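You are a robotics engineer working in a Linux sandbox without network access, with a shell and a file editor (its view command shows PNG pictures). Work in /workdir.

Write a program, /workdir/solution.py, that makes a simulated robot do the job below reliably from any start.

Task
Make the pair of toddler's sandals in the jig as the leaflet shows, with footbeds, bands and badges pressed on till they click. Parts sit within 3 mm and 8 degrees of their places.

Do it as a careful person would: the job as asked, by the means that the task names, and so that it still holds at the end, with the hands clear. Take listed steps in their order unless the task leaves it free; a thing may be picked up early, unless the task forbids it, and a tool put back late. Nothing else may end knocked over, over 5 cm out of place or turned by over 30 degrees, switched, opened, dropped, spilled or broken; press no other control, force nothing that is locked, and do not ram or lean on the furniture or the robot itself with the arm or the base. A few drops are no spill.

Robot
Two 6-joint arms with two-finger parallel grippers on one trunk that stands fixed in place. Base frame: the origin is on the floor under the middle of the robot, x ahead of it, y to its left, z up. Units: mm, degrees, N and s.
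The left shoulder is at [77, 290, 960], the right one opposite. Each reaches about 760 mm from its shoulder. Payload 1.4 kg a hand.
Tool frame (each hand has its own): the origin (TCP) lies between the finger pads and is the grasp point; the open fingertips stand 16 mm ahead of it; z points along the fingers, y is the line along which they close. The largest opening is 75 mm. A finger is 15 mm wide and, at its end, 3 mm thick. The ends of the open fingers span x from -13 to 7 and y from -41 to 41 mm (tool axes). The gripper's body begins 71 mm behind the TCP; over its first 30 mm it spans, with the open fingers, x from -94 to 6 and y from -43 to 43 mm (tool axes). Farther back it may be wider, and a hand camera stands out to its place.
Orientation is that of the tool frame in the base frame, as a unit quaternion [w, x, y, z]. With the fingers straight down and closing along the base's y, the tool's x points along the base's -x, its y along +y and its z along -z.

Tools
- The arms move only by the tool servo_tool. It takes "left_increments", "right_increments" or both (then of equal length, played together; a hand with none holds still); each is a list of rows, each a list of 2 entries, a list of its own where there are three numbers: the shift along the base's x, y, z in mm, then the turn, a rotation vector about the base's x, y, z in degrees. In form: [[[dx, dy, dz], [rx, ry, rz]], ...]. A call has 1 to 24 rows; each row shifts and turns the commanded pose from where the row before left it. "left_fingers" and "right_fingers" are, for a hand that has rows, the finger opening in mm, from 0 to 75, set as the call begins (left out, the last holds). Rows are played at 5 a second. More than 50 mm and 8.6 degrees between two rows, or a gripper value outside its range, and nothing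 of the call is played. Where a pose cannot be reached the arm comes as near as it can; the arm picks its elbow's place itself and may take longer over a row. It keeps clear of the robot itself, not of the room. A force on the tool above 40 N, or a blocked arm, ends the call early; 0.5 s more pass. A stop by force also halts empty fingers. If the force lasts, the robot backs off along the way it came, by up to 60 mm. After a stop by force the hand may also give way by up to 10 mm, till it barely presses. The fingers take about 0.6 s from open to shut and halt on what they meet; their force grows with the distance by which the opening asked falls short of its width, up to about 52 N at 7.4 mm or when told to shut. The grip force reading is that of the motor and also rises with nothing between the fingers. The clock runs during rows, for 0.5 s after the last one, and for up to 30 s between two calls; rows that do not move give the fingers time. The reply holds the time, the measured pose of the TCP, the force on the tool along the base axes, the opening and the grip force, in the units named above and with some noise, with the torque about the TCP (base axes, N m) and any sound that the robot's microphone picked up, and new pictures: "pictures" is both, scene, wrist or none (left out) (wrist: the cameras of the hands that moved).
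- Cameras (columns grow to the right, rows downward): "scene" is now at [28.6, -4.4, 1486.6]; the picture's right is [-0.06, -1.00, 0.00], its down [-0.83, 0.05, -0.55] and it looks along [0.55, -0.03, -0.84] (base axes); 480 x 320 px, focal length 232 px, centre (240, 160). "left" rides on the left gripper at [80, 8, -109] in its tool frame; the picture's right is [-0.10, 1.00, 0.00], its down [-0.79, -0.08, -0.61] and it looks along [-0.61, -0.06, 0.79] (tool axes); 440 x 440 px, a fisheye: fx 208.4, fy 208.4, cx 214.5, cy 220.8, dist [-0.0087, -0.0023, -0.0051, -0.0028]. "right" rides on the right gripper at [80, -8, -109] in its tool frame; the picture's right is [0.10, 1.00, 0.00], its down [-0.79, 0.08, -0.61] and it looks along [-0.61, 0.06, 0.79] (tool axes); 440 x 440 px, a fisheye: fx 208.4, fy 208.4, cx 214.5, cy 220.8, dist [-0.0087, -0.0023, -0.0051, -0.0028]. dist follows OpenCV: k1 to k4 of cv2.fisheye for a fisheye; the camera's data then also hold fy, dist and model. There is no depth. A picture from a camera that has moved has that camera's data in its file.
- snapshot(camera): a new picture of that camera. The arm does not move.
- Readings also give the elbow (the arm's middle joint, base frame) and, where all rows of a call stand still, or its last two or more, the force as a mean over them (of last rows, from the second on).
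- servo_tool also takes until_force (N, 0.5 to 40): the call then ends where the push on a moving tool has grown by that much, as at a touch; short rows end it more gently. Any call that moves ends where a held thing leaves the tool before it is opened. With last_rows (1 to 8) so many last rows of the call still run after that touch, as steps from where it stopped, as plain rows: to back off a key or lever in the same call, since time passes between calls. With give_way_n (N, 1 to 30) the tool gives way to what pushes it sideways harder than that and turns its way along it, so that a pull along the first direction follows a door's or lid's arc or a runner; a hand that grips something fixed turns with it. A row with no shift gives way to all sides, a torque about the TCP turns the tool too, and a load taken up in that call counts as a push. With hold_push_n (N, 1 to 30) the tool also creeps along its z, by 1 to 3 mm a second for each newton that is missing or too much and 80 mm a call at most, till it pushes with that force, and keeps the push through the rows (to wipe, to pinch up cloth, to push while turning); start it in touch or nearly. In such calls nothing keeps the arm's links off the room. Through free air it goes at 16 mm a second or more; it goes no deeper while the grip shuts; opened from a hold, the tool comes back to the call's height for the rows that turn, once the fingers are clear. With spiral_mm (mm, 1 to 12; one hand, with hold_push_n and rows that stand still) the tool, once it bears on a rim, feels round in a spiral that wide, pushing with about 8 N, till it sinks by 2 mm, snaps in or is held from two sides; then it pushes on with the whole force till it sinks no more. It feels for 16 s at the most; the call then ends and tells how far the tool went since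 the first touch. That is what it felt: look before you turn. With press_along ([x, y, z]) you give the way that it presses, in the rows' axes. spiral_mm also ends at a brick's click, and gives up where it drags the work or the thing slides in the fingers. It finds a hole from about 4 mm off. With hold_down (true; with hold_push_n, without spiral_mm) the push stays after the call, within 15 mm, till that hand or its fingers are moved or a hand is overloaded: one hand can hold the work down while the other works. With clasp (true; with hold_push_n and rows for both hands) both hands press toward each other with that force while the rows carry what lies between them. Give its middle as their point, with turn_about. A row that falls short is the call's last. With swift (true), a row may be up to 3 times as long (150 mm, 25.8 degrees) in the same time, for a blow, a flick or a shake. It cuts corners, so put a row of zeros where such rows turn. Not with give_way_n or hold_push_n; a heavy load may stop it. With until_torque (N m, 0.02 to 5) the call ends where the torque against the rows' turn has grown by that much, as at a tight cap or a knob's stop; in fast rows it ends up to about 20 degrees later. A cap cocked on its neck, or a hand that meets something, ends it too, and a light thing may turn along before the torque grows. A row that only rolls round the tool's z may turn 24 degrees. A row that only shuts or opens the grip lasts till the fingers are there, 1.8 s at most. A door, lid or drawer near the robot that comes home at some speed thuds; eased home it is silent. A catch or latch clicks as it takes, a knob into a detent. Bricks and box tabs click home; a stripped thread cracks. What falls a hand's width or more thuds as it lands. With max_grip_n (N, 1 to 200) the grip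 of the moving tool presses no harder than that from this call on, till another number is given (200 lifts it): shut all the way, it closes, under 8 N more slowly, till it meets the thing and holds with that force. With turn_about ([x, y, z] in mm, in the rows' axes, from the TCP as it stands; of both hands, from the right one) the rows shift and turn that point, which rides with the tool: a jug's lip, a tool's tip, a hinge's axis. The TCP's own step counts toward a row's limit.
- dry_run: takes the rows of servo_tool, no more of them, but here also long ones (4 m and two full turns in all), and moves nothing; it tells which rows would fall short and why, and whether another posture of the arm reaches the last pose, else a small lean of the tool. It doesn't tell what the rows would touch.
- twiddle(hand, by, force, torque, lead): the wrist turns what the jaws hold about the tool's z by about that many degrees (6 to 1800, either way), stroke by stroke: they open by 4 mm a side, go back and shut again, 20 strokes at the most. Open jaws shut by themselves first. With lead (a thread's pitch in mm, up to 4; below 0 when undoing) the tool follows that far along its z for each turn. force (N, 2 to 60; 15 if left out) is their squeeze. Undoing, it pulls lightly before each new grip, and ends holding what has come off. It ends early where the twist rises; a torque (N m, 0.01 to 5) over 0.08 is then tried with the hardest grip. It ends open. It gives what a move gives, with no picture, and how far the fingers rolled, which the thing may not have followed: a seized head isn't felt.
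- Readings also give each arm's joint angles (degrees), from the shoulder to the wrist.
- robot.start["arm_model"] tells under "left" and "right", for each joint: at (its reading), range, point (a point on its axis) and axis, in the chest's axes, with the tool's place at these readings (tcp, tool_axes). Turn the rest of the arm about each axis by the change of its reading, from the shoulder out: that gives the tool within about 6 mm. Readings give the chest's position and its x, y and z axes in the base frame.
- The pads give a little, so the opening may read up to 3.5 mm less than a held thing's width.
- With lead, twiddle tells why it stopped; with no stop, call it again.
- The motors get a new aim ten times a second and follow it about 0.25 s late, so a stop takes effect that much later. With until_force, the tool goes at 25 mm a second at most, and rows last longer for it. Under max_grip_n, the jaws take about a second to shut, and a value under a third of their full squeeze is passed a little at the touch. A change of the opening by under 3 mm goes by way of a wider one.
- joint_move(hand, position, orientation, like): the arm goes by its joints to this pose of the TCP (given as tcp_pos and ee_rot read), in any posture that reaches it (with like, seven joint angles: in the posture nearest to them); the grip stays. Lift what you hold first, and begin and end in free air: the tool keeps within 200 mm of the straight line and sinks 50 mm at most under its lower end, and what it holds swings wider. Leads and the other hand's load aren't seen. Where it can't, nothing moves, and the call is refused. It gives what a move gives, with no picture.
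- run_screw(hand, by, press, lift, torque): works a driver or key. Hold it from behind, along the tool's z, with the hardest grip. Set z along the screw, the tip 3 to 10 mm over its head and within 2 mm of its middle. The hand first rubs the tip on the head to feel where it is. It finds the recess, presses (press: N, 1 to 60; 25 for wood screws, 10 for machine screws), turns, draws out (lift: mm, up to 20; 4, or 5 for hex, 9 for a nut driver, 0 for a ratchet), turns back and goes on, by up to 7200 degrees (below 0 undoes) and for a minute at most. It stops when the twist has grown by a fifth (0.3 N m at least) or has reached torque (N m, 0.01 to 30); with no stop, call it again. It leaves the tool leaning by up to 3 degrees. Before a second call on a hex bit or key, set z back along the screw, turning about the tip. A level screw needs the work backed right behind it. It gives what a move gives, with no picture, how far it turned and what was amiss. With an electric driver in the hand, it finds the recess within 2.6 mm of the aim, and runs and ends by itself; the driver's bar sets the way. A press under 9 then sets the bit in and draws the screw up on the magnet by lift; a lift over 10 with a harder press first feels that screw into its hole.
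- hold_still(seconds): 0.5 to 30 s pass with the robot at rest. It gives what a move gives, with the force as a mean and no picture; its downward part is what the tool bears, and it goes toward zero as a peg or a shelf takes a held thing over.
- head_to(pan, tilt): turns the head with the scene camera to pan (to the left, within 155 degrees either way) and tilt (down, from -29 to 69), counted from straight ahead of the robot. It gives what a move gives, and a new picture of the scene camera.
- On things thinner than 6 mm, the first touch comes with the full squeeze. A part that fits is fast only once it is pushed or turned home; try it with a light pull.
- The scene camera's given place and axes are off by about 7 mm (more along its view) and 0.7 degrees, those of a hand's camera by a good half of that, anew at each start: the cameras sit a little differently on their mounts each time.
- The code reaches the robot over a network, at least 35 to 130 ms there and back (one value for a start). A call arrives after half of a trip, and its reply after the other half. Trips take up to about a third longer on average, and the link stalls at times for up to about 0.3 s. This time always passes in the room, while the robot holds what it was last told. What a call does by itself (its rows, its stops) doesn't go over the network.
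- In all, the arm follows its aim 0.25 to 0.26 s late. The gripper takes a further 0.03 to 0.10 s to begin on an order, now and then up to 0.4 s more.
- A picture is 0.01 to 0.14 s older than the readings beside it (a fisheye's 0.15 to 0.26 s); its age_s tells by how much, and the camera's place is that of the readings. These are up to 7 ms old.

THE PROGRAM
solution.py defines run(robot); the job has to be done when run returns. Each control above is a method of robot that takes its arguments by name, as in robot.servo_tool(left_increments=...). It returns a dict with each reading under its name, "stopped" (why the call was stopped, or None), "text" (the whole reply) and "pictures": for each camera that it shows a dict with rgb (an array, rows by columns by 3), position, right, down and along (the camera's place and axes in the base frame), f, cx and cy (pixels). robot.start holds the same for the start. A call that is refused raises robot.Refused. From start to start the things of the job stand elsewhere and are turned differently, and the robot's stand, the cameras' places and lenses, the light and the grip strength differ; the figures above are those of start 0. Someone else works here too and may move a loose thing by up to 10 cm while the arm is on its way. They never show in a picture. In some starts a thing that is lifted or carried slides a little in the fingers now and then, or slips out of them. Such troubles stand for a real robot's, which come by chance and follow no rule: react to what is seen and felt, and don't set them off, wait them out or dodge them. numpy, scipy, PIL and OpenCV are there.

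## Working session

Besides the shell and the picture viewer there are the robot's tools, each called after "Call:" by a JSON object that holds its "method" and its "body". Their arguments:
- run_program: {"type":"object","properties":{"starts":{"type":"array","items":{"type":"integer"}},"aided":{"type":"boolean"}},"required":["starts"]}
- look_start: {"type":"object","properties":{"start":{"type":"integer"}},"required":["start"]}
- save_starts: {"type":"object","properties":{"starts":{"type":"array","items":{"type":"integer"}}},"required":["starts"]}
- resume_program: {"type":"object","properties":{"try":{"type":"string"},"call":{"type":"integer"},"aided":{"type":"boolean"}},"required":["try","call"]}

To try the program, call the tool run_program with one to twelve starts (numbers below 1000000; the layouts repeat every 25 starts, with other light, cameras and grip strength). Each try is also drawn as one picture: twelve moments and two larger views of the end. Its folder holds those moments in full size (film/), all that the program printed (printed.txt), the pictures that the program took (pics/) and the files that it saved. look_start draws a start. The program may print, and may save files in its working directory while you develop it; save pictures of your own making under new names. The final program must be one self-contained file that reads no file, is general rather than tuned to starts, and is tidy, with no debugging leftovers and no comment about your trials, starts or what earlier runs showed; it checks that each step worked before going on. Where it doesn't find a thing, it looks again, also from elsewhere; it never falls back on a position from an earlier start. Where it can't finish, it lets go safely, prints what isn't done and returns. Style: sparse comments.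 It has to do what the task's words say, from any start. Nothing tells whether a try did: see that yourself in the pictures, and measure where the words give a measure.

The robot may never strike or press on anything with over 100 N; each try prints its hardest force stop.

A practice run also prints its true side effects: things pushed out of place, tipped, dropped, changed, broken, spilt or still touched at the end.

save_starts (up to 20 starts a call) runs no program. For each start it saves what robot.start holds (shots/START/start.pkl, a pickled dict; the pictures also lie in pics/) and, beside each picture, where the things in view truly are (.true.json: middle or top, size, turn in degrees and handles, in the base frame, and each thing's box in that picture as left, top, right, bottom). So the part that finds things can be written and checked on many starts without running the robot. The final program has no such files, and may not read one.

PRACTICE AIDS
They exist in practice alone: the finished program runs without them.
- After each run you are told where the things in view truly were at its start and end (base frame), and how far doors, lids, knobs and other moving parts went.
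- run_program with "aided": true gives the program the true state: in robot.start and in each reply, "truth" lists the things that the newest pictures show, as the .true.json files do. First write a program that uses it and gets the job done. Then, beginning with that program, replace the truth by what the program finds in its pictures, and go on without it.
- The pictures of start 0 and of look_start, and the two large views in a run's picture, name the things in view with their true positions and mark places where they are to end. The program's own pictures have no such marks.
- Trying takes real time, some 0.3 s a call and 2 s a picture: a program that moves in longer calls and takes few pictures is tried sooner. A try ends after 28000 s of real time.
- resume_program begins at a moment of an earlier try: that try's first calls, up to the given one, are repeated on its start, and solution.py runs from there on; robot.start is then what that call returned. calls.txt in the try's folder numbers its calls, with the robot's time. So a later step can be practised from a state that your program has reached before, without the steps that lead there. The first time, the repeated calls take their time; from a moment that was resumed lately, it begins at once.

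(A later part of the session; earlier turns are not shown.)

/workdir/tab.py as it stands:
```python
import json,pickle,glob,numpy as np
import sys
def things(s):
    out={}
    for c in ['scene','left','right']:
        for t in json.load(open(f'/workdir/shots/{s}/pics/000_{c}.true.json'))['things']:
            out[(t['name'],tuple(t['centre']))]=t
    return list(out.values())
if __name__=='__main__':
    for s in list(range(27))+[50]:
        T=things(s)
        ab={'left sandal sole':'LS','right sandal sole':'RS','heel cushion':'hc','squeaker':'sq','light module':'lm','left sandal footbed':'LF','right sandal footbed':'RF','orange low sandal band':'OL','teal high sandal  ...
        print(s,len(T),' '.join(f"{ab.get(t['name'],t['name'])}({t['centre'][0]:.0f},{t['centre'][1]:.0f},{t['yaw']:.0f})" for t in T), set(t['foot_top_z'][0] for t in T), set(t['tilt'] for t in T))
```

```bash
cd /workdir; cat src/f_bench.py
```

```text
# ---------------------------------------------------------------- the bench

WALL = 540.0
BADGE_SPACING = 61.0
Sighting = collections.namedtuple('Sighting', 'score shape T weight')


class Bench:
    """What is known about the jig and the things around it, and the looking that tells it."""

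    def __init__(self, robot):
        self.robot, self.belief = robot, Belief()
        self.arms = [Arm(robot, self.belief, name) for name in ('left', 'right')]
        self.pieces, self.fixed, self.obstacles = [], [], {}
        self.vantages = itertools.cycle(((0, 0, 300), (40, -70, 260), (-30, 60, 240)))
        self.busy = self.jig = self.leaflet = None

    def park(self, arm):
        self.go(arm, arm.rest, width=75)

    def go(self, arm, T, **options):
        """Take the hand to T, round the leaflet; a load is carried low, a bare hand goes over everything."""
        load = put(arm.held.local(), arm.held.shape.samples[::4, :3]) if arm.held else np.zeros((0, 3))
        points = np.vstack([hand_points(round(arm.width) if arm.held else 75), load])
        things = self.things([arm.held])
        top = max([put(where, shape.corners)[:, 2].max() for shape, where in things] + [TABLE + 65])

        def rise(P):
            placed = put(P, points)
            if not arm.held:
                return max(top + 25 - placed[:, 2].min(), 0)
            return 20 + (relief[tuple(np.clip(np.int32(placed[:, :2].T / 5 + 200), 0, 399))] - placed[:, 2]).max()

        relief = np.full((400, 400), TABLE)
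        for shape, where in things if arm.held else ():
            corners = put(where, shape.corners)
            mask = cv2.fillConvexPoly(np.zeros((400, 400), np.uint8), cv2.convexHull(np.int32(corners[:, 1::-1] / 5 + 200)), 1)
            relief = np.maximum(relief, cv2.dilate(mask, cv2.getStructuringElement(cv2.MORPH_ELLIPSE, (11, 11))) * corners[:, 2].max())
        arm.travel(T, rise, lambda P: self.inside(put(P, points)) > 15, **options)

    def inside(self, points):
        """How far the points keep from the wall and the leaflet."""
        if self.jig is None:
            return np.inf
        return min(WALL - put(inv(self.jig), points)[:, 1].max(), LEAFLET.distance(self.leaflet, points) - 6)

    def use(self, arm):
        """Get the other arm out of the way."""
        if self.busy not in (None, arm):
            self.park(self.busy)
        self.busy = arm

    def find_jig(self):
        for pan in (None, 0, 25, -25):
            reply = self.robot.snapshot(camera='scene') if pan is None else self.robot.head_to(pan=pan, tilt=58)
            rgb = reply['pictures']['scene']['rgb'] + 1.0
            view = View(reply['pictures']['scene'], np.median(rgb / rgb.sum(axis=2, keepdims=True), axis=(0, 1)))
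            score, T = self.match_plate(view, [], at(490, 0, TABLE), 450)
            if score > 0.7:
                return self.set_jig(T, view)
        raise Trouble('the jig is not in sight')

    def match_plate(self, view, solids, near, within):
        found = [match_blob(view, blob, PLATE, EYE, TABLE, solids) for blob in view.blobs('wood') if blob.sum() > 600]
        found = [(score, at(*T[:3, 3], wrap(heading(T), 180))) for score, T in found]
        return max((item for item in found if size(gap(near, item[1]) * (1, 1, 0, 0, 0, within / 20)) < within),
                   key=lambda item: item[0], default=(0, EYE))

    def set_jig(self, T, view):
        self.jig = T
        self.fixed = [Part(self.belief, 'jig', PLATE, T)]
        self.fixed += [Part(self.belief, 'rim', rim_shape(side), T @ at(SEAT_X, side * SEAT_Y, PLATE_HEIGHT))
                       for side in (1, -1)]
        self.pieces = parts_list(self.belief, self.fixed[0])
        self.obstacles = {NEXT_JOB: T}
        for arm in self.arms:
            arm.pivot = T
        self.arms[0].rest = hand_pose((270, min(T[1, 3] + WALL - 130, 480), 1020), 10, 8)
        # The leaflet's stand is what hides the bench behind the jig.
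        grid = np.mgrid[0:view.light.shape[1]:2, 0:view.light.shape[0]:2].reshape(2, -1).T
        x, y = put(inv(T), view.on_level(grid, TABLE))[:, :2].T
        grid = grid[(x > 120) & (x < 340) & (np.abs(y) < 330)]
        rays, seen = view.rays(grid), view.like('table')[grid[:, 1], grid[:, 0]] < 0.5
        p = climb(lambda p: overlap(LEAFLET.blocks(T @ at(p[0], p[1], 0, p[2]), view.T[:3, 3], rays), seen),
                  np.array([255.0, 0, 0]), (2, 3, 0.6), (4,) * 7 + (2, 2, 2, 1, 1, 1))[1]
        self.leaflet = T @ at(p[0], p[1], 0, p[2])

    def viewpoint(self, arm, point, distance, swing, lean, roll=0.0):
        """A tool pose whose camera has the point in clear view, below the fingers."""
        back = np.array([0.24, 0, -0.97]) * distance - (80, 0, -109)
        return hand_pose(point, arm.bearing(point) + swing, lean, roll) @ pose(back)

    def calibrate(self, arm):
        """Learn the camera's mount from the fingers and the arm's errors from views of the jig."""
        self.use(arm)
        centre = put(self.jig, (-10, 0, PLATE_HEIGHT))
        views = [self.viewpoint(arm, centre, *choice) for choice in itertools.product(
            (280, 240), (0, -35, 35, -70, 70), (5, 15, 25, 35, 45), (0, -12, 12))]
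        views = [T for T in views if T[2, 3] > TABLE + 115 and self.room(T, 75, []) > 40]
        for k in range(6):
            ranked = sorted(views, key=lambda T: 8 * T[2, 2] - arm.doubt(T)) if k else views
            self.go(arm, next(T for T in ranked if arm.reaches(T, 10)))
            view = arm.snapshot()
            if k < 2:
                track(arm, view, [], reaches=(12, 10, 8, 6, 4, 3, 2, 2), fingers=True)
            if k == 0:
                score, T = self.match_plate(view, arm.solids(), self.jig, 90)
                if score > 0.6:
                    self.belief.x[arm.stand] += gap(T, self.jig)
            track(arm, view, self.fixed[:1], self.fixed, reaches=(24, 18, 12, 8, 6, 4, 3, 2))
            track(arm, view, self.fixed[1:], fingers=k > 1)

    def known(self):
        return [piece for piece in self.pieces if piece.base is not None]

    def things(self, ignore):
        return [(p.shape, p.pose()) for p in self.known() + self.fixed[:1] if p not in ignore] + list(self.obstacles.items())

    def room(self, T, width, things):
        """How far a hand at T keeps from the wall, the leaflet, the bench and the things on it."""
        points = put(T, hand_points(round(width)))
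        gaps = [self.inside(points), points[hand_points(round(width))[:, 2] < -30, 2].min() - TABLE]
        return min(gaps + [shape.distance(where, points) for shape, where in things
                           if size(put(where, shape.middle) - T[:3, 3]) < 170 + shape.radius])

    def space(self, shape, T, things):
        """How far a shape that lies at T keeps from the things around it and from the bench's edges."""
        def outline(shape, T):
            return put(T, shape.samples[::3, :3]) * (1, 1, 0) + (0, 0, TABLE + 5)

        points = outline(shape, T)
        x, y, _ = put(inv(self.jig), points).T
        gaps = [self.inside(points), x.min() + 240, 510 - y.max()]
        for other, where in things:
            if size(put(where, other.middle) - T[:3, 3]) < other.radius + shape.radius + 50:
                gaps += [other.distance(where, points), shape.distance(T, outline(other, where))]
        return min(gaps)

    def look_at(self, point, distance, arm=None):
        """Bring a camera to where it sees the point well; returns that arm and the view."""
        near = sorted(self.arms, key=lambda a: abs(point[1] - 300 * a.side) - 150 * (a is self.busy))
        for arm in [arm] if arm else near:
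            for farther, lean, swing in itertools.product((0, 50, 110), (8, 16, 24, 32, 40, 48), (0, -25, 25, -50, 50)):
                T = self.viewpoint(arm, point, distance + farther, swing, lean)
                if arm.reaches(T, 8) and T[2, 3] > TABLE + 75 and self.room(T, 75, self.things([])) > 20:
                    self.use(arm)
                    self.go(arm, T, width=75)
                    return arm, arm.snapshot()
        raise Trouble('no camera gets a view of that place')

    def on_bench(self, point):
        x, y, _ = put(inv(self.jig), point)
        return -260 < x < 300 and -610 < y < 530 and LEAFLET.distance(self.leaflet, [point]) > -5

    def sightings(self, arm, view, shapes, near=None, within=np.inf):
        """For each blob in the view that no known piece explains, the shapes that it may be."""
        found, solids, eye = [], arm.solids(), view.T[:3, 3]
        for colour in sorted({shape.colour for shape in shapes}):
            known = [(p.shape, p.pose()) for p in self.known() if p.shape.colour == colour]
            for blob in view.blobs(colour):
                pixels = np.argwhere(blob)[:, ::-1]
                point = view.on_level(pixels.mean(axis=0), TABLE + 15)
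                area = len(pixels) * (size(point - eye) / view.focal[0]) ** 2
                if not self.on_bench(point) or (near is not None and size(point[:2] - near[:2]) > within):
                    continue
                if hidden(eye, view.rays(pixels[::len(pixels) // 60 + 1]), np.inf, known).mean() > 0.3:
                    continue
                for shape in shapes:
                    if shape.colour == colour and 0.2 < area / shape.radius ** 2 < 5:
                        score, T = match_blob(view, blob, shape, EYE, TABLE + shape.floor, solids)
                        rays = put(T, shape.corners) - eye
                        shown = np.mean(view.shows(view.project(eye + rays)) & ~hidden(eye, rays, 1, solids))
                        if score > 0.4:
                            found.append(Sighting(score, shape, T, shown ** 3 * (350 / size(T[:3, 3] - eye)) ** 2))
        return found

    def survey(self):
        """Look over the whole bench and give each missing piece the blob that fits it best."""
        found, wanted = [], [piece for piece in self.pieces if piece.base is None]
        dx, dy, distance = next(self.vantages)
        for y, x in ((380, -130), (380, 110), (170, 110), (130, -130), (-130, -130), (-170, 110), (-390, 110), (-390, -130)):
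            arm, view = self.look_at(put(self.jig, (x + dx, y + dy, 0)), distance)
            found += self.sightings(arm, view, {piece.shape for piece in wanted})
        places = []
        for item in sorted(found, key=lambda item: -item.weight * item.score ** 6):
            same = [place for place in places if place[0].shape.colour == item.shape.colour
                    and size(place[0].T[:2, 3] - item.T[:2, 3]) < 14 + 0.45 * item.shape.radius]
            same[0].append(item) if same else places.append([item])
        flowers = [place[0].T[:2, 3] for place in places if place[0].shape.colour == 'purple']
        offers = []
        for (k, place), piece in itertools.product(enumerate(places), wanted):
            items = [item for item in place if item.shape is piece.shape]
            if items:
                T = items[0].T
                weights = np.array([item.weight * item.score ** 4 for item in items])
                score = weights @ [item.score for item in items] / (weights.sum() + 0.02)
                if piece.shape.floor:
                    # The badges stand side by side in their holder.
                    score += 0.3 * any(abs(size(T[:2, 3] - flower) - BADGE_SPACING) < 9 for flower in flowers)
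                offers.append((score + 2e-5 * piece.side * put(inv(self.jig), T[:3, 3])[1], k, piece, T))
        taken = set()
        for score, k, piece, T in sorted(offers, key=lambda offer: -offer[0]):
            if score > 0.45 and not {k, piece} & taken:
                taken |= {k, piece}
                self.sight(piece, T)
                say('survey', piece.name, score, T[:3, 3], heading(T))
        badges = [piece.centre() for piece in self.known() if piece.shape.floor]
        if len(badges) == 2 and HOLDER not in self.obstacles:
            self.obstacles[HOLDER] = at(*np.mean(badges, axis=0)[:2], TABLE, heading(self.jig))

    def sight(self, piece, T):
        if piece.shape.floor:
            T = at(*T[:3, 3], heading(self.jig))
        piece.locate(T, (6, 6, 0.2, 0.1, 0.1, 8 * bool(piece.shape.period)))
        piece.ground = TABLE + (HOLDER.height if piece.shape.floor else 0)

    def resight(self, arm, view, piece):
        """Look for a missing piece near where it was."""
        found = self.sightings(arm, view, [piece.shape], piece.last_seen, 190)
        best = max(found, key=lambda item: item.score * item.weight ** 0.1, default=None)
        say('resight', piece.name, [(round(item.score, 2), round(item.weight, 2), item.T[:3, 3]) for item in found])
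        if best and best.score > 0.65 and best.weight > 0.3:
            self.sight(piece, best.T)

    def find(self, piece):
        if piece.last_seen is not None:
            self.resight(*self.look_at(piece.last_seen, 280), piece)
        if piece.base is None:
            self.survey()
        if piece.base is None:
            raise Trouble(f'the {piece.name} is not in sight')

    def notice(self, arm, view):
        """Keep up with loose pieces that someone has moved."""
        eye = view.T[:3, 3]
        for piece in [p for p in self.known() if not p.done and not p.holder]:
            points = put(piece.pose(), (piece.shape.samples[::2, :3] - piece.shape.middle) * 0.85 + piece.shape.middle)
            pixels = view.project(points)
            solids = arm.solids() + [(p.shape, p.pose()) for p in self.known() if p is not piece]
            shown = view.shows(pixels) & ~hidden(eye, points - eye, 1, solids)
            if shown.mean() > 0.7 and size(piece.centre() - eye) < 300:
                if sample(view.like(piece.shape.colour), pixels[shown]).mean() < 0.08:
                    say('gone', piece.name)
                    piece.lose()
                    self.resight(arm, view, piece)

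    def tell_apart(self, arm, view, piece):
        """Swap the places of two like-coloured pieces if this one is in truth the other."""
        for other in self.pieces:
            if other.shape.colour == piece.shape.colour and other is not piece and not other.done:
                here, piece.base = piece.base, None
                found = self.sightings(arm, view, [piece.shape, other.shape], here[:3, 3], 45)
                piece.base = here
                say('apart', piece.name, [(item.shape is piece.shape, round(item.score, 3)) for item in found])
                best = max(found, key=lambda item: item.score + 0.015 * (item.shape is piece.shape), default=None)
                if best and best.shape is other.shape and best.score > 0.75 and not piece.swapped:
                    piece.lose() if other.base is None else self.sight(piece, other.pose())
                    self.sight(other, best.T)
                    piece.swapped = True
                    raise Trouble(f'that is the {other.name}')

    def confirm(self, arm, view, piece):
        """Fit a loose piece to the view, where it is believed to lie or else where its colour shows."""
        for least in (0.55 if piece.shape.small else 0.7, 0.45):
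            saved = self.belief.save()
            parts = [piece] + self.fixed[:int(size(piece.centre()[:2] - self.jig[:2, 3]) < 260)]
            share = track(arm, view, parts, self.known() + self.fixed, (9, 6, 4, 3, 2, 2))[piece] or 0
            say('confirm', piece.name, share, piece.centre())
            if share > least:
                return
            self.belief.restore(saved)
            piece.lose()
            if least > 0.45:
                self.resight(arm, view, piece)
            if piece.base is None:
                raise Trouble(f'the {piece.name} is not where it was')

    def refit(self, arm, view, piece, sigma):
        """Fit a piece that may have shifted by about sigma; returns the share of its edges found."""
        others = [p for p in self.known() if p.done or not piece.holder]
        saved, back = self.belief.save(), (arm.tool() if piece.holder else EYE)[:3, :3].T
        right = view.T[:3, 0]
        across = unit(np.cross(piece.centre() - view.T[:3, 3], right))
        best = (track(arm, view, [piece], others, (3, 2, 2))[piece] or 0) + 0.1, self.belief.save(), None
        for shift, pitch in itertools.product((0, -3.5, 3.5, -7, 7), (0,) if piece.shape.small else (0, -9, 9)):
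            if best[0] > 0.9 + 0.1 * (shift == pitch == 0):
                break
            self.belief.restore(saved)
            # The outline of a small piece tells next to nothing of its tilt.
            self.belief.loosen(piece.cells, np.minimum(sigma, (9, 9, 9, 0.5, 0.5, 9)) if piece.shape.small else sigma)
            self.belief.x[piece.cells] += np.r_[back @ across * shift, back @ right * pitch]
            share = track(arm, view, [piece], others, (7, 4, 3, 2))[piece] or 0
            best = max(best, (share, self.belief.save(), (shift, pitch)), key=lambda fit: fit[0])
        self.belief.restore(best[1])
        say('refit', piece.name, best[0], best[2], self.belief.x[piece.cells])
        return best[0]
```

```bash
cd /workdir; cat src/g_plan.py src/h_work.py
```

```text
# ---------------------------------------------------------------- planning

def awkwardness(point):
    """How far a place is from where either arm works best."""
    return abs(np.hypot(point[0] - 60, abs(point[1]) - 300) - 385)


class Planner(Bench):
    """Chooses arms, grasps and spots."""

    def cost(self, arm, T, width, things, margin=5.0):
        """How awkward it is to have the hand at T; infinite where it cannot be there."""
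        if size(T[:2, 3] - self.arms[arm.side > 0].rest[:2, 3]) < 260 + 2 * margin:
            return np.inf
        if not (arm.reaches(T, margin) and arm.reaches(lifted(T, 55), margin)):
            return np.inf
        room = self.room(T, width, things)
        q, span = arm.joints(T)
        return np.inf if room < margin / 4 - 0.5 else 6 / np.clip(room, 0.5, 12) + (q[5] / 110) ** 2 + max(span - 480, 0) / 30

    def cheapest(self, arm, piece, where, G, width, things, margin=5.0):
        """The least cost of holding the piece at a place with the tool at G, and the twin pose that has it."""
        return min(((self.cost(arm, where @ twin @ G, width, things, margin), twin) for twin in piece.shape.twins()),
                   key=lambda item: item[0])

    def around(self, piece):
        """What the hand must keep clear of at the piece."""
        return self.things(piece.stack() if size(piece.pose()[:3, 3] - piece.goal()[:3, 3]) < 25 else [piece])

    def holds(self, piece, where, things, choices=None):
        """The costs of the arms and grasps that can have the piece at a place."""
        costs = {(arm, grasp): self.cheapest(arm, piece, where, grasp.T, grasp.opening, things)[0] + abs(grasp.lean - 14) / 30
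                 for arm, grasp in choices or itertools.product(self.arms, piece.grasps)}
        return {choice: cost for choice, cost in costs.items() if cost < np.inf}

    def spots(self, piece):
        """Free places on the bench where the piece can lie, the handiest first."""
        here, things = piece.centre()[:2], self.things([piece])
        places = [here] + [put(self.jig, (x, y, 0))[:2] for x in range(-200, 161, 20) for y in range(-460, 461, 20)]
        places.sort(key=lambda p: size(p - here) / 4 + size(p - self.jig[:2, 3]) / 4 + awkwardness(p))
        for least, stride in ((16, 2), (8, 1)):
            for place, yaw in itertools.product(places[::stride], range(0, piece.shape.period or 1, 20)):
                spot = at(*place, TABLE, yaw) @ pose(-piece.shape.middle * (1, 1, 0))
                if awkwardness(place) < 170 and self.space(piece.shape, spot, things) > least:
                    yield spot

    def plan(self, piece):
        """An arm and a grasp for the piece, and a spot where it must be taken anew, if any."""
        takes = self.holds(piece, piece.pose(), self.around(piece))
        gives = self.holds(piece, piece.goal(), self.things(piece.stack()),
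                           [(arm, grasp) for arm in self.arms for grasp in piece.grasps if grasp.final])
        plans = [(takes[choice] + gives[choice], *choice, None) for choice in takes if choice in gives]
        if takes and gives and min([plan[0] for plan in plans], default=np.inf) > 9:
            choices = sorted(takes, key=takes.get)[:8] + sorted(gives, key=gives.get)[:5]
            for spot in self.spots(piece):
                costs = self.holds(piece, spot, self.things([piece]), choices)
                first = [(takes[choice] + costs[choice], *choice) for choice in costs if choice in takes]
                second = [gives[choice] + costs[choice] for choice in costs if choice in gives]
                if first and second:
                    cost, arm, grasp = min(first, key=lambda item: item[0])
                    plans.append((cost + min(second) + 3, arm, grasp, spot))
                if len(plans) > 8:
                    break
        return min(plans, key=lambda plan: plan[0], default=[None])[1:]

    def pointing(self, point, things, way=STILL[:3], yaw=None):
        """The cost, arm and pose that put the shut fingertips on a point and draw them along a way."""
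        best = np.inf, None, None
        for arm, lean, spin in itertools.product(self.arms, (8, 22, 35, 45, 52, 58, 63), (0, 90, -90)):
            for swing in (0, -45, 45, -90, 90) if yaw is None else [wrap(yaw - arm.bearing(point))]:
                penalty = lean / 25 + abs(swing) / 60 + abs(spin) / 90
                if penalty < best[0]:
                    T = hand_pose(point, arm.bearing(point) + swing, lean) @ pose((0, 0, -TIP), (0, 0, spin))
                    T = lifted(T, point[2] - put(T, TIP_CORNERS)[:, 2].min())
                    cost = penalty + self.cost(arm, T, 0, things, 3)
                    for share in (1, 0.5):
                        cost += cost < best[0] and self.cost(arm, pose(way * share) @ T, 0, things, 9) / 2
                    best = min(best, (cost, arm, T), key=lambda item: item[0])
        return best

    def strokes(self, piece):
        """Points to hook the piece at, ways to draw it, where it ends then and the yaw that the hand needs."""
        things, start = self.things([piece]), piece.pose()
        least = min(8, self.space(piece.shape, start, things) - 1)
        for (x, y, radius), side, turn in itertools.product(piece.hooks, range(0, 360, 20), (0, -30, 30)):
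            ray = put(at(x, y, piece.shape.height - 5, side), lattice((radius, radius * 1.4 + 8, 12), (0, 0, 1), (0, 0, 1)))
            point = next((p for p in ray if not radius or piece.shape.distance(EYE, [p]) > 7), None)
            if point is None or turn and radius < 20:
                continue
            yaw, end = heading(start) + side + turn, start
            step = put(at(0, 0, 0, yaw), (-10, 0, 0))
            for count in range(1, 10 if radius else 13):
                end = dragged(end, point if radius else (x, y, 0), piece.shape.middle, piece.shape.radius / 2, step)
                if self.space(piece.shape, end, things) < least:
                    break
                if count % 3 == 0:
                    yield put(start, point), step * (count + 1.2), end, yaw if radius else None

    def plan_drag(self, piece):
        """An arm, its pose at the piece and a way that draw the piece to where a hand can take it."""
        things, choices = self.things([piece]), []
        for point, way, end, yaw in sorted(self.strokes(piece), key=lambda stroke: awkwardness(stroke[2][:2, 3])):
            cost, arm, T = self.pointing(point, things, way, yaw)
            if arm:
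                takes = self.holds(piece, end, things)
                ease = min(takes.values()) - min(len(takes), 8) if takes else 20
                choices.append((ease + awkwardness(end[:2, 3]) / 30 + cost / 2 + size(way) / 100, arm, T, way, end))
            if len(choices) > 25:
                break
        if not choices:
            raise Trouble(f'the {piece.name} is out of reach')
        return min(choices, key=lambda choice: choice[0])[1:]

    def plan_room(self, piece):
        """A neighbour that is in the piece's way, an arm and a grasp for it, and a spot to move it to."""
        loose = [p for p in self.known() if p is not piece and not p.done and not p.shape.floor]
        for other in sorted(loose, key=lambda p: size(p.centre() - piece.centre()) + p.shape.radius)[:7]:
            here, other.base = other.base, None
            plan = self.plan(piece)
            other.base = here
            takes = plan and self.holds(other, other.pose(), self.around(other))
            for spot in self.spots(other) if takes else ():
                if min(size(spot[:2, 3] - T[:2, 3]) for T in (piece.pose(), plan[2]) if T is not None) > 170:
                    costs = self.holds(other, spot, self.things([other]), takes)
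                    if costs and min(costs.values()) < 3:
                        return other, *min(costs, key=lambda choice: costs[choice] + takes[choice]), spot
        return None


# ---------------------------------------------------------------- the work

HOVER = 22.0
IN_HAND = (0.6, 0.25, 0.6, 0.5, 0.6, 0.5)
SLIDE = (2.5, 0.3, 2.5, 0.5, 4, 0.5)
SEATED = (0.5, 0.5, 0.4, 0.2, 0.2, 0.5)
ATTEMPTS = 18


class Worker(Planner):
    """Picks the pieces, sets them in their places and presses them home."""

    def clicks(self):
        return sum(arm.clicks for arm in self.arms)

    def approach(self, arm, piece, G, height, width):
        """Bring the hand over a loose piece and look that it is still there."""
        T = piece.pose() @ G
        self.use(arm)
        self.go(arm, lifted(T, height), width=width)
        view = arm.snapshot()
        if not piece.shape.small:
            self.tell_apart(arm, view, piece)
        self.check_place(arm, view, piece)
        self.notice(arm, view)
        if self.cost(arm, piece.pose() @ G, width, self.around(piece), 1) == np.inf:
            raise Trouble(f'the {piece.name} needs another grasp')

    def check_place(self, arm, view, piece):
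        before = piece.pose()
        self.confirm(arm, view, piece)
        # Of the poses that look alike, keep the one that the grasp was chosen for.
        piece.base = piece.base @ min(piece.shape.twins(), key=lambda twin: size(gap(before, piece.pose() @ twin)[3:]))
        moved = gap(before, piece.pose())
        if size(moved[:3]) > 20 or size(moved[3:]) > 20:
            raise Trouble(f'the {piece.name} has been moved')

    def pick(self, piece, arm, grasp):
        G = self.cheapest(arm, piece, piece.pose(), grasp.T, grasp.opening, self.around(piece))[1] @ grasp.T
        above = piece.shape.height - grasp.tips

        def sink(height):
            if arm.move(lifted(piece.pose() @ G, height), until_force=14):
                raise Trouble(f'the fingers met something beside the {piece.name}')

        self.approach(arm, piece, G, above + HOVER, grasp.opening)
        sink(above + 5)
        if piece.shape.small and piece.ground and grasp.lean < 47:
            # A picture tells little about how far off a small thing is, so the fingertips feel for the bench.
            if arm.feel_down(arm.tips() - piece.ground + 24):
                say('touch', arm.tips() - piece.ground)
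                if abs(arm.tips() - piece.ground) > 7:
                    raise Trouble(f'the fingers met something beside the {piece.name}')
                self.belief.measure(lambda x: arm.tips(x) - piece.ground, 0.35)
            self.check_place(arm, arm.snapshot(), piece)
        else:
            self.check_place(arm, arm.snapshot(), piece)
            arm.settle(lifted(piece.pose() @ G, above + 4), 1.2)
            sink(0)
        arm.settle(piece.pose() @ G, 0.9)
        arm.play([STILL], width=0)
        say('grip', arm.width, grasp.width, gap(arm.tool(), piece.pose() @ G))
        if not -5 < arm.width - grasp.width < 3:
            arm.play([STILL], width=grasp.opening)
            piece.lose()
            raise Trouble(f'the fingers missed the {piece.name}')
        # The pads centre the piece and square it up; it keeps its place along them.
        off = gap(pose(PINCH), inv(arm.tool()) @ piece.pose() @ G @ pose(PINCH)) * (1, 0, 1, 0, 1, 0)
        piece.locate(nudge(pose(PINCH), off) @ pose(-PINCH) @ inv(G), IN_HAND, arm)
        arm.held, arm.holding = piece, arm.width
        arm.shift((0, 0, 22))
        self.check_hold(arm)

    def check_hold(self, arm):
        piece = arm.held
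        if piece and arm.width < arm.holding - 7:
            piece.lose()
            arm.held = None
            raise Trouble(f'the {piece.name} slipped out')

    def watch(self, arm, reaches=(5, 4, 3, 2, 2)):
        """Look at the held piece and at the work under it."""
        self.check_hold(arm)
        view = arm.snapshot()
        if arm.held and self.refit(arm, view, arm.held, SLIDE) < 0.4:
            raise Trouble(f'the {arm.held.name} sits badly in the fingers')
        parts = self.fixed + [p for p in self.pieces if p.done and not (p.shape.small or p.covered)]
        shares = track(arm, view, parts, self.known(), reaches)
        say('watch', {p.name: s and round(float(s), 2) for p, s in shares.items()}, self.belief.x[arm.local])
        return view

    def release(self, arm):
        piece = arm.held
        arm.unload()
        piece.locate(piece.pose(), (1.5, 1.5, 1.5, 2, 2, 2))
        arm.held = None
        arm.play([STILL], width=arm.width + 14)
        arm.shift((0, 0, put(piece.pose(), piece.shape.corners)[:, 2].max() + 16 - arm.tips()))

    def set_down(self, piece, spots):
        """Lay the held piece on the first of the spots that is free and within reach."""
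        arm = piece.holder
        for spot in spots:
            def cheapest():
                return self.cheapest(arm, piece, spot, inv(piece.local()), min(arm.width + 14, 75), self.things([piece]), 2)

            if cheapest()[0] == np.inf:
                continue
            where = spot @ cheapest()[1]
            self.go(arm, lifted(where, 25) @ inv(piece.local()))
            self.notice(arm, self.watch(arm))
            if self.space(piece.shape, where, self.things([piece])) > 5 and cheapest()[0] < np.inf:
                arm.move(lifted(where, 6) @ inv(piece.local()), until_force=14)
                self.check_hold(arm)
                arm.feel_down(32)
                self.release(arm)
                return self.sight(piece, at(*piece.pose()[:2, 3], TABLE, heading(piece.pose())))
        raise Trouble(f'there is no free spot for the {piece.name}')

    def drag(self, piece):
        arm, T, way, end = self.plan_drag(piece)
        G = inv(piece.pose()) @ T
        say('drag', piece.name, arm.name, way, end[:3, 3], heading(end), arm.joints(piece.pose() @ G)[0])
        self.approach(arm, piece, G, 34, 0)
        arm.settle(lifted(piece.pose() @ G, 12), 1.0)
        arm.feel_down(13)
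        arm.shift(way - (0, 0, 2), pace=5, until_force=18)
        say('dragged', arm.force, arm.tips())
        arm.shift((0, 0, 35))
        piece.lose()
        piece.last_seen = put(end, piece.shape.middle)

    def insert(self, piece):
        arm, clicks = piece.holder, self.clicks()

        def cheapest():
            cost, twin = self.cheapest(arm, piece, piece.goal(), inv(piece.local()), min(arm.width + 14, 75),
                                       self.things(piece.stack()), 1)
            if cost == np.inf:
                raise Trouble(f'the {piece.name} cannot be put in as it is held')
            return twin

        def target(height):
            return lifted(piece.goal() @ twin, height) @ inv(piece.local())

        def proud():
            """How far its highest corner stands above where it belongs."""
            corners = piece.shape.corners
            return (put(piece.pose(), corners) - put(piece.goal() @ twin, corners))[:, 2].max()

        def home():
            self.check_hold(arm)
            if not piece.clicks and (proud() > 2 or not piece.shape.small):
                self.watch(arm)
            say('   miss', gap(piece.goal() @ twin, piece.pose()), proud(), arm.force, self.clicks() - clicks)
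            return self.clicks() > clicks if piece.clicks else proud() < 2.8

        def twist(angle):
            arm.push(14, [np.array([0, 0, 0, 0, 0, angle * k / 3]) for k in (1, 1, 1, -1, -1, -1)])

        def centre():
            arm.settle(target(piece.entry + 3), 0.8, point=piece.local()[:3, 3])

        efforts = [lambda: arm.feel_down(proud() + 18, stray=2),
                   lambda: arm.push(16 if piece.clicks else 8, [STILL], spiral_mm=3)]
        if not piece.shape.small:
            efforts += [lambda: twist(2.5), lambda: twist(-2.5)]
        twin = cheapest()
        self.go(arm, target(piece.entry + HOVER))
        self.watch(arm, (9, 6, 4, 3, 2, 2))
        for _ in range(4):
            twin = cheapest()
            arm.move(target(piece.entry + 6), until_force=14)
            self.watch(arm)
            centre()
            say('   near', gap(piece.goal() @ twin, piece.pose()))
            for effort in efforts:
                if size(gap(piece.goal(), piece.pose())[:2]) > 2 and proud() > piece.entry - 3:
                    arm.unload()
                    centre()
                effort()
                if home():
                    return self.release(arm)
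            if piece.clicks and proud() < piece.entry - 5 and size(gap(piece.goal(), piece.pose())[:2]) < 2.5:
                return self.release(arm)
            arm.unload()
            arm.shift((0, 0, piece.entry + 8))
            self.watch(arm)
        raise Trouble(f'the {piece.name} does not go in')

    def inspect(self, arm, piece):
        """Whether the piece is seen to sit in its place."""
        for part in piece.stack()[1:-1]:
            self.belief.loosen(part.cells, (0.4, 0.4, 0.1, 0, 0, 0.25))
        piece.done = False
        view = self.watch(arm)
        piece.locate(piece.goal(), SEATED)
        share = self.refit(arm, view, piece, (2, 2, 2, 3, 3, 3 * bool(piece.shape.period)))
        off = size(put(piece.pose(), piece.shape.corners) - put(piece.goal(), piece.shape.corners)).max()
        say('inspect', piece.name, share, off, gap(piece.goal(), piece.pose()))
        piece.ground = None
        if share < 0.4:
            piece.lose()
            raise Trouble(f'the {piece.name} is not in its place')
        return off < 3

    def press(self, piece):
        """Push a piece home with the shut fingertips; returns the arm that did."""
        clicks, things = self.clicks(), self.things(piece.stack())
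        for pad in piece.pads:
            _, arm, T = self.pointing(put(piece.pose(), pad), things)
            if arm:
                G = inv(piece.pose()) @ T
                self.use(arm)
                self.go(arm, lifted(T, 20), width=0)
                self.watch(arm)
                arm.settle(lifted(piece.pose() @ G, 5), 1.0)
                arm.feel_down(28)
                for options in ({'force': 18}, {'force': 25, 'spiral_mm': 2}) if piece.clicks else ({'force': 6, 'spiral_mm': 2},):
                    if self.clicks() == clicks:
                        arm.push(**options)
                say('pressed', piece.name, arm.force, self.clicks() - clicks)
                arm.unload()
                arm.shift((0, 0, 30), width=0)
                arm.play([STILL], width=60)
                if self.clicks() > clicks or not piece.clicks:
                    return

    def fasten(self, last):
        """Press pieces again till each that should have clicked has, and none has come undone."""
        pieces = [p for p in self.pieces[::-1] if p.clicks and (p.done or p is last)]
        for piece in sorted(pieces, key=lambda p: p.side != last.side):
            if self.clicks() < len(pieces):
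                self.press(piece)
        self.arms[0].clicks -= max(self.clicks() - len(pieces), 0)
        return self.clicks() == len(pieces)

    def advance(self, piece):
        """Take the next step that brings the piece nearer to its place."""
        if piece.base is None:
            self.find(piece)
        plan = self.plan(piece)
        plan = (piece, *plan) if plan else self.plan_room(piece)
        if not plan:
            return self.drag(piece)
        piece, arm, grasp, spot = plan
        say('plan', piece.name, arm.name, grasp.lean, grasp.width, spot is not None and (spot[:3, 3], heading(spot)))
        self.pick(piece, arm, grasp)
        if spot is not None:
            return self.set_down(piece, [spot])
        self.insert(piece)
        if piece.clicks:
            piece.locate(piece.goal(), SEATED)
            fast = self.fasten(piece)
            self.inspect(self.busy, piece)
        else:
            fast = self.inspect(arm, piece)
            if not fast:
                self.press(piece)
                fast = self.inspect(self.busy, piece)
        piece.done = fast
        if fast and piece.shape.colour == 'blue':
            piece.support.covered = True

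    def recover(self):
        """Get the hands empty and off the bench."""
        for arm in self.arms:
            try:
                self.check_hold(arm)
                if arm.tips() < TABLE + 80:
                    arm.unload()
                    arm.shift((0, 0, 30))
                if arm.held:
                    self.set_down(arm.held, self.spots(arm.held))
            except Trouble as trouble:
                print(trouble)

    def persist(self, step, *details):
        """Take a step till it returns something true, getting clear after each trouble."""
        for _ in range(ATTEMPTS):
            try:
                if any(arm.held for arm in self.arms):
                    raise Trouble('a hand is not empty')
                if step(*details):
                    return
            except Trouble as trouble:
                print(trouble)
                self.recover()
        raise Trouble('that step keeps failing')

    def fit(self, piece):
        self.persist(lambda: self.advance(piece) or piece.done)

    def prepare(self):
        steps = [functools.partial(self.park, arm) for arm in self.arms] + [self.find_jig]
        steps += [functools.partial(step, arm) for step in (self.park, self.calibrate) for arm in self.arms[::-1]]
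        for step in steps + [self.survey]:
            self.persist(lambda: step() or True)

    def finish(self):
        """Let go of whatever is still held and take both hands away."""
        self.recover()
        for arm in self.arms:
            try:
                if arm.held:
                    arm.feel_down(arm.tips() - TABLE)
                    self.release(arm)
                self.park(arm)
            except Trouble as trouble:
                print(trouble)


def run(robot):
    worker = Worker(robot)
    try:
        worker.prepare()
        for piece in worker.pieces:
            worker.fit(piece)
    except (Trouble, robot.Refused) as trouble:
        print(trouble)
    worker.finish()
    left = [piece.name for piece in worker.pieces if not piece.done]
    print('Not fitted: ' + (', '.join(left) or 'everything') if left or not worker.pieces else 'Both sandals are made.')


def say(*words):
    print(*(round(float(w), 2) if isinstance(w, float) else w for w in words))
```

```bash
cd /workdir; for s in 125 126 132 136 149; do echo "=== $s"; grep -v -E "^(watch|refit|confirm|survey|apart|touch|grip|inspect|   #.*force$|   near|   miss|resight)" runs/024_start$s/out.txt | cut -c1-220 | head -50; done
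```

```text
=== 125
began 23:36:51 /workdir/runs/024_start125
== checkpoint 48 left sole
drag left sole left [-97.01 -31.52   0.  ] [523.01 146.52 740.  ] -139.04 [17.01 55.77 70.82 31.17 91.05  4.04]
dragged [ 3.7 -0.3  2.1] 752.17
plan left sole left 34 64.5 False
== checkpoint 79 right sole
plan right sole right 28 64.5 False
== checkpoint 98 left light module
plan left light module left 49 30 False
   # 130 the right tool went since the first touch: [1.0, 0.0, -1.3]
pressed left light module [3.1 2.1 7.2] 0
the left light module is not in its place
the left light module is out of reach
the left light module is out of reach
the left light module is out of reach
the left light module is out of reach
the left light module is out of reach
the left light module is out of reach
the left light module is out of reach
the left light module is out of reach
the left light module is out of reach
the left light module is out of reach
the left light module is out of reach
the left light module is out of reach
the left light module is out of reach
the left light module is out of reach
the left light module is out of reach
the left light module is out of reach
the left light module is out of reach
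GAVE UP that step keeps failing
== checkpoint 139 end
ended 23:43:04 cpu 56.338597977
=== 126
began 23:37:55 /workdir/runs/024_start126
== checkpoint 49 left sole
plan left sole left 12 64.5 (array([342.13, 642.6 , 740.  ]), np.float64(140.0))
plan left sole left 12 64.5 False
the left sole is not where it was
plan left sole left 12 64.5 False
the left sole is not where it was
plan left sole left 12 64.5 False
the left sole is not where it was
plan left sole left 12 64.5 False
the left sole is not where it was
plan left sole left 12 64.5 False
the left sole is not where it was
plan left sole left 12 64.5 False
the left sole is not where it was
plan left sole left 12 64.5 False
the left sole is not where it was
plan left sole left 12 64.5 False
the left sole is not where it was
plan left sole left 12 64.5 False
the left sole is not where it was
plan left sole left 12 64.5 False
the left sole is not where it was
plan left sole left 12 64.5 False
the left sole is not where it was
plan left sole left 12 64.5 False
the left sole is not where it was
plan left sole left 12 64.5 False
the left sole is not where it was
plan left sole left 12 64.5 False
the left sole is not where it was
plan left sole left 12 64.5 False
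the left sole is not where it was
plan left sole left 12 64.5 False
the left sole is not where it was
plan left sole left 12 64.5 False
the left sole is not where it was
GAVE UP that step keeps failing
== checkpoint 154 end
ended 23:43:42 cpu 42.392533038
=== 132
began 23:37:55 /workdir/runs/024_start132
== checkpoint 47 left sole
drag left sole left [68.48 22.25  0.  ] [253.52 165.08 740.  ] 63.78 [ 12.88  41.99 126.04  41.93  46.   -43.3 ]
dragged [-1.3 -0.1  2.4] 753.88
plan left sole left -5 64.5 False
== checkpoint 75 right sole
plan right sole right 12 64.5 (array([ 468.99, -316.88,  740.  ]), np.float64(-80.00000000000003))
plan right sole right 12 64.5 False
== checkpoint 110 left light module
plan left light module left 12 22 False
the left light module is not in its place
the left light module is out of reach
the left light module is out of reach
the left light module is out of reach
the left light module is out of reach
the left light module is out of reach
the left light module is out of reach
the left light module is out of reach
the left light module is out of reach
the left light module is out of reach
the left light module is out of reach
the left light module is out of reach
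the left light module is out of reach
the left light module is out of reach
the left light module is out of reach
the left light module is out of reach
the left light module is out of reach
the left light module is out of reach
GAVE UP that step keeps failing
== checkpoint 136 end
ended 23:44:49 cpu 105.465736164
=== 136
began 23:37:19 /workdir/runs/024_start136
== checkpoint 48 left sole
plan left sole left 20 64.5 (array([361.01, 291.78, 740.  ]), np.float64(80.0))
plan left sole left 12 64.5 False
the left sole is not where it was
plan left sole left 12 64.5 False
the left sole is not where it was
plan left sole left 12 64.5 False
the left sole is not where it was
plan left sole left 12 64.5 False
the left sole is not where it was
plan left sole left 12 64.5 False
the left sole is not where it was
plan left sole left 12 64.5 False
the left sole is not where it was
plan left sole left 12 64.5 False
the left sole is not where it was
plan left sole left 12 64.5 False
the left sole is not where it was
plan left sole left 12 64.5 False
the left sole is not where it was
plan left sole left 12 64.5 False
the left sole is not where it was
plan left sole left 12 64.5 False
the left sole is not where it was
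plan left sole left 12 64.5 False
the left sole is not where it was
plan left sole left 12 64.5 False
the left sole is not where it was
plan left sole left 12 64.5 False
the left sole is not where it was
plan left sole left 12 64.5 False
the left sole is not where it was
plan left sole left 12 64.5 False
the left sole is not where it was
plan left sole left 12 64.5 False
the left sole is not where it was
GAVE UP that step keeps failing
== checkpoint 181 end
ended 23:44:06 cpu 50.976574606
=== 149
began 23:36:51 /workdir/runs/024_start149
== checkpoint 47 left sole
plan left sole left 34 64.5 False
== checkpoint 74 right sole
drag right sole right [-128.62  -29.69    0.  ] [ 497.8  -245.66  740.  ] -167.24 [ 9.15 58.75 65.3  34.61 91.94  0.39]
dragged [ 2.1  1.  -0.5] 751.39
plan right sole right 12 64.5 (array([ 469.26, -304.55,  740.  ]), np.float64(80.0))
plan right sole right 20 64.5 False
the right sole cannot be put in as it is held
plan right sole right 20 64.5 False
   # 147 the right tool went since the first touch: [0.0, -0.2, -1.4]
== checkpoint 152 left light module
plan left light module left 12 30 (array([439.13, 309.47, 740.  ]), np.float64(0.0))
plan left light module left 49 30 False
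   # 196 the left tool went since the first touch: [3.3, 2.8, -5.1]
pressed left light module [ 2.9 -1.1  8.6] 0
the left light module is not in its place
the left light module is out of reach
the left light module is out of reach
the left light module is out of reach
the left light module is out of reach
the left light module is out of reach
the left light module is out of reach
the left light module is out of reach
the left light module is out of reach
the left light module is out of reach
the left light module is out of reach
the left light module is out of reach
the left light module is out of reach
the left light module is out of reach
the left light module is out of reach
the left light module is out of reach
the left light module is out of reach
GAVE UP that step keeps failing
== checkpoint 205 end
ended 23:44:46 cpu 62.00088274
```

```bash
cd /workdir; cat exp.py; cat show.py; cat calls.py; cat t19.py
```

```text
import sys; sys.path.insert(0,'/workdir')
from dbg import *
import traceback,contextlib
def refresh(W):
    for p,q in zip(W.pieces,parts_list(Belief(),W.fixed[0])):
        for k,v in vars(q).items():
            if k in('shape','seat','entry','grasps','pads','hooks','clicks') or not hasattr(p,k):setattr(p,k,v)
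def harness(body):
  def run(robot):
    r=Logged(robot)
    with open('out.txt','w',buffering=1) as f,contextlib.redirect_stdout(f):
      try:
        print('began',time.strftime('%H:%M:%S'),os.getcwd())
        if robot.start.get('time_s',1)>0:
            path=open('/workdir/resume.txt').read().strip();r.base=int(path[-8:-4]);W=load('/workdir/'+path,r);print('== checkpoint',r.base);refresh(W)
        else:
            W=Worker(r);W.prepare()
        body(W,r)
      except Exception:traceback.print_exc(file=f)
      finally:r.save();print('ended',time.strftime('%H:%M:%S'),'cpu',time.process_time())
  return run
import sys,pickle,glob,cv2,numpy as np
from PIL import Image
# show.py run from to [cols] [zoom] [half]
from dbg import read_log
L,base=read_log(sys.argv[1])
a,b=int(sys.argv[2]),int(sys.argv[3]);cols,k,h=[float(x) for x in (sys.argv[4:]+['4','2','100'][len(sys.argv[4:]):])];h=int(h);cols=int(cols)
ims=[]
for i,(n,kw,r) in enumerate(L):
    if a<=i+base<=b and n in('snapshot','head_to') and i:
        for c,p in r['pictures'].items():
            im=p['rgb']
            if c!='scene':im=im[::-1,::-1][max(225-h,0):225+h,max(222-h,0):222+h]
            im=cv2.resize(np.ascontiguousarray(im),None,fx=k,fy=k,interpolation=cv2.INTER_CUBIC);cv2.putText(im,f'{i+base} {c[0]}',(4,18),0,.6,(255,255,0),2);ims.append(im)
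H=max(i.shape[0] for i in ims);Wd=max(i.shape[1] for i in ims)
W=np.zeros((H*((len(ims)+cols-1)//cols),Wd*min(cols,len(ims)),3),np.uint8)
for j,i in enumerate(ims): W[(j//cols)*H:(j//cols)*H+i.shape[0],(j%cols)*Wd:(j%cols)*Wd+i.shape[1]]=i
Image.fromarray(W).save('v/a.png')
import sys,glob
sys.path.insert(0,'/workdir')
from dbg import *
np.set_printoptions(precision=1,suppress=True,linewidth=220)
L,base=read_log(sys.argv[1])
for i in range(int(sys.argv[2]),int(sys.argv[3])+1):
    n,k,o=L[i-base]
    if n!='servo_tool':print(i,n);continue
    a='left' if 'left_increments' in k else 'right';R=np.array([r[0]+r[1] for r in k[a+'_increments']])
    print(i,a[0],len(R),R.sum(0),{x:y for x,y in k.items() if 'incr' not in x and x!='press_along'},'->',o[a+'_tcp_pos'],'q',np.array(o[a+'_joint angles'])[[0,1,3,4,5,6]],'F',o[a+'_force'],'w',o[a+'_width'],o.get('heard') or '',(o['stopped'] or '')[:18])
from dbg import *
from tab import things
run,ck,until=sys.argv[1],int(sys.argv[2]),int(sys.argv[3])
spy_truth(lambda:things(int(run.split('_')[1])%25))
show=[int(x) for x in sys.argv[4].split(',')] if len(sys.argv)>4 else []
replay(run,ck,until,show,*[int(x) for x in sys.argv[5:]])
```

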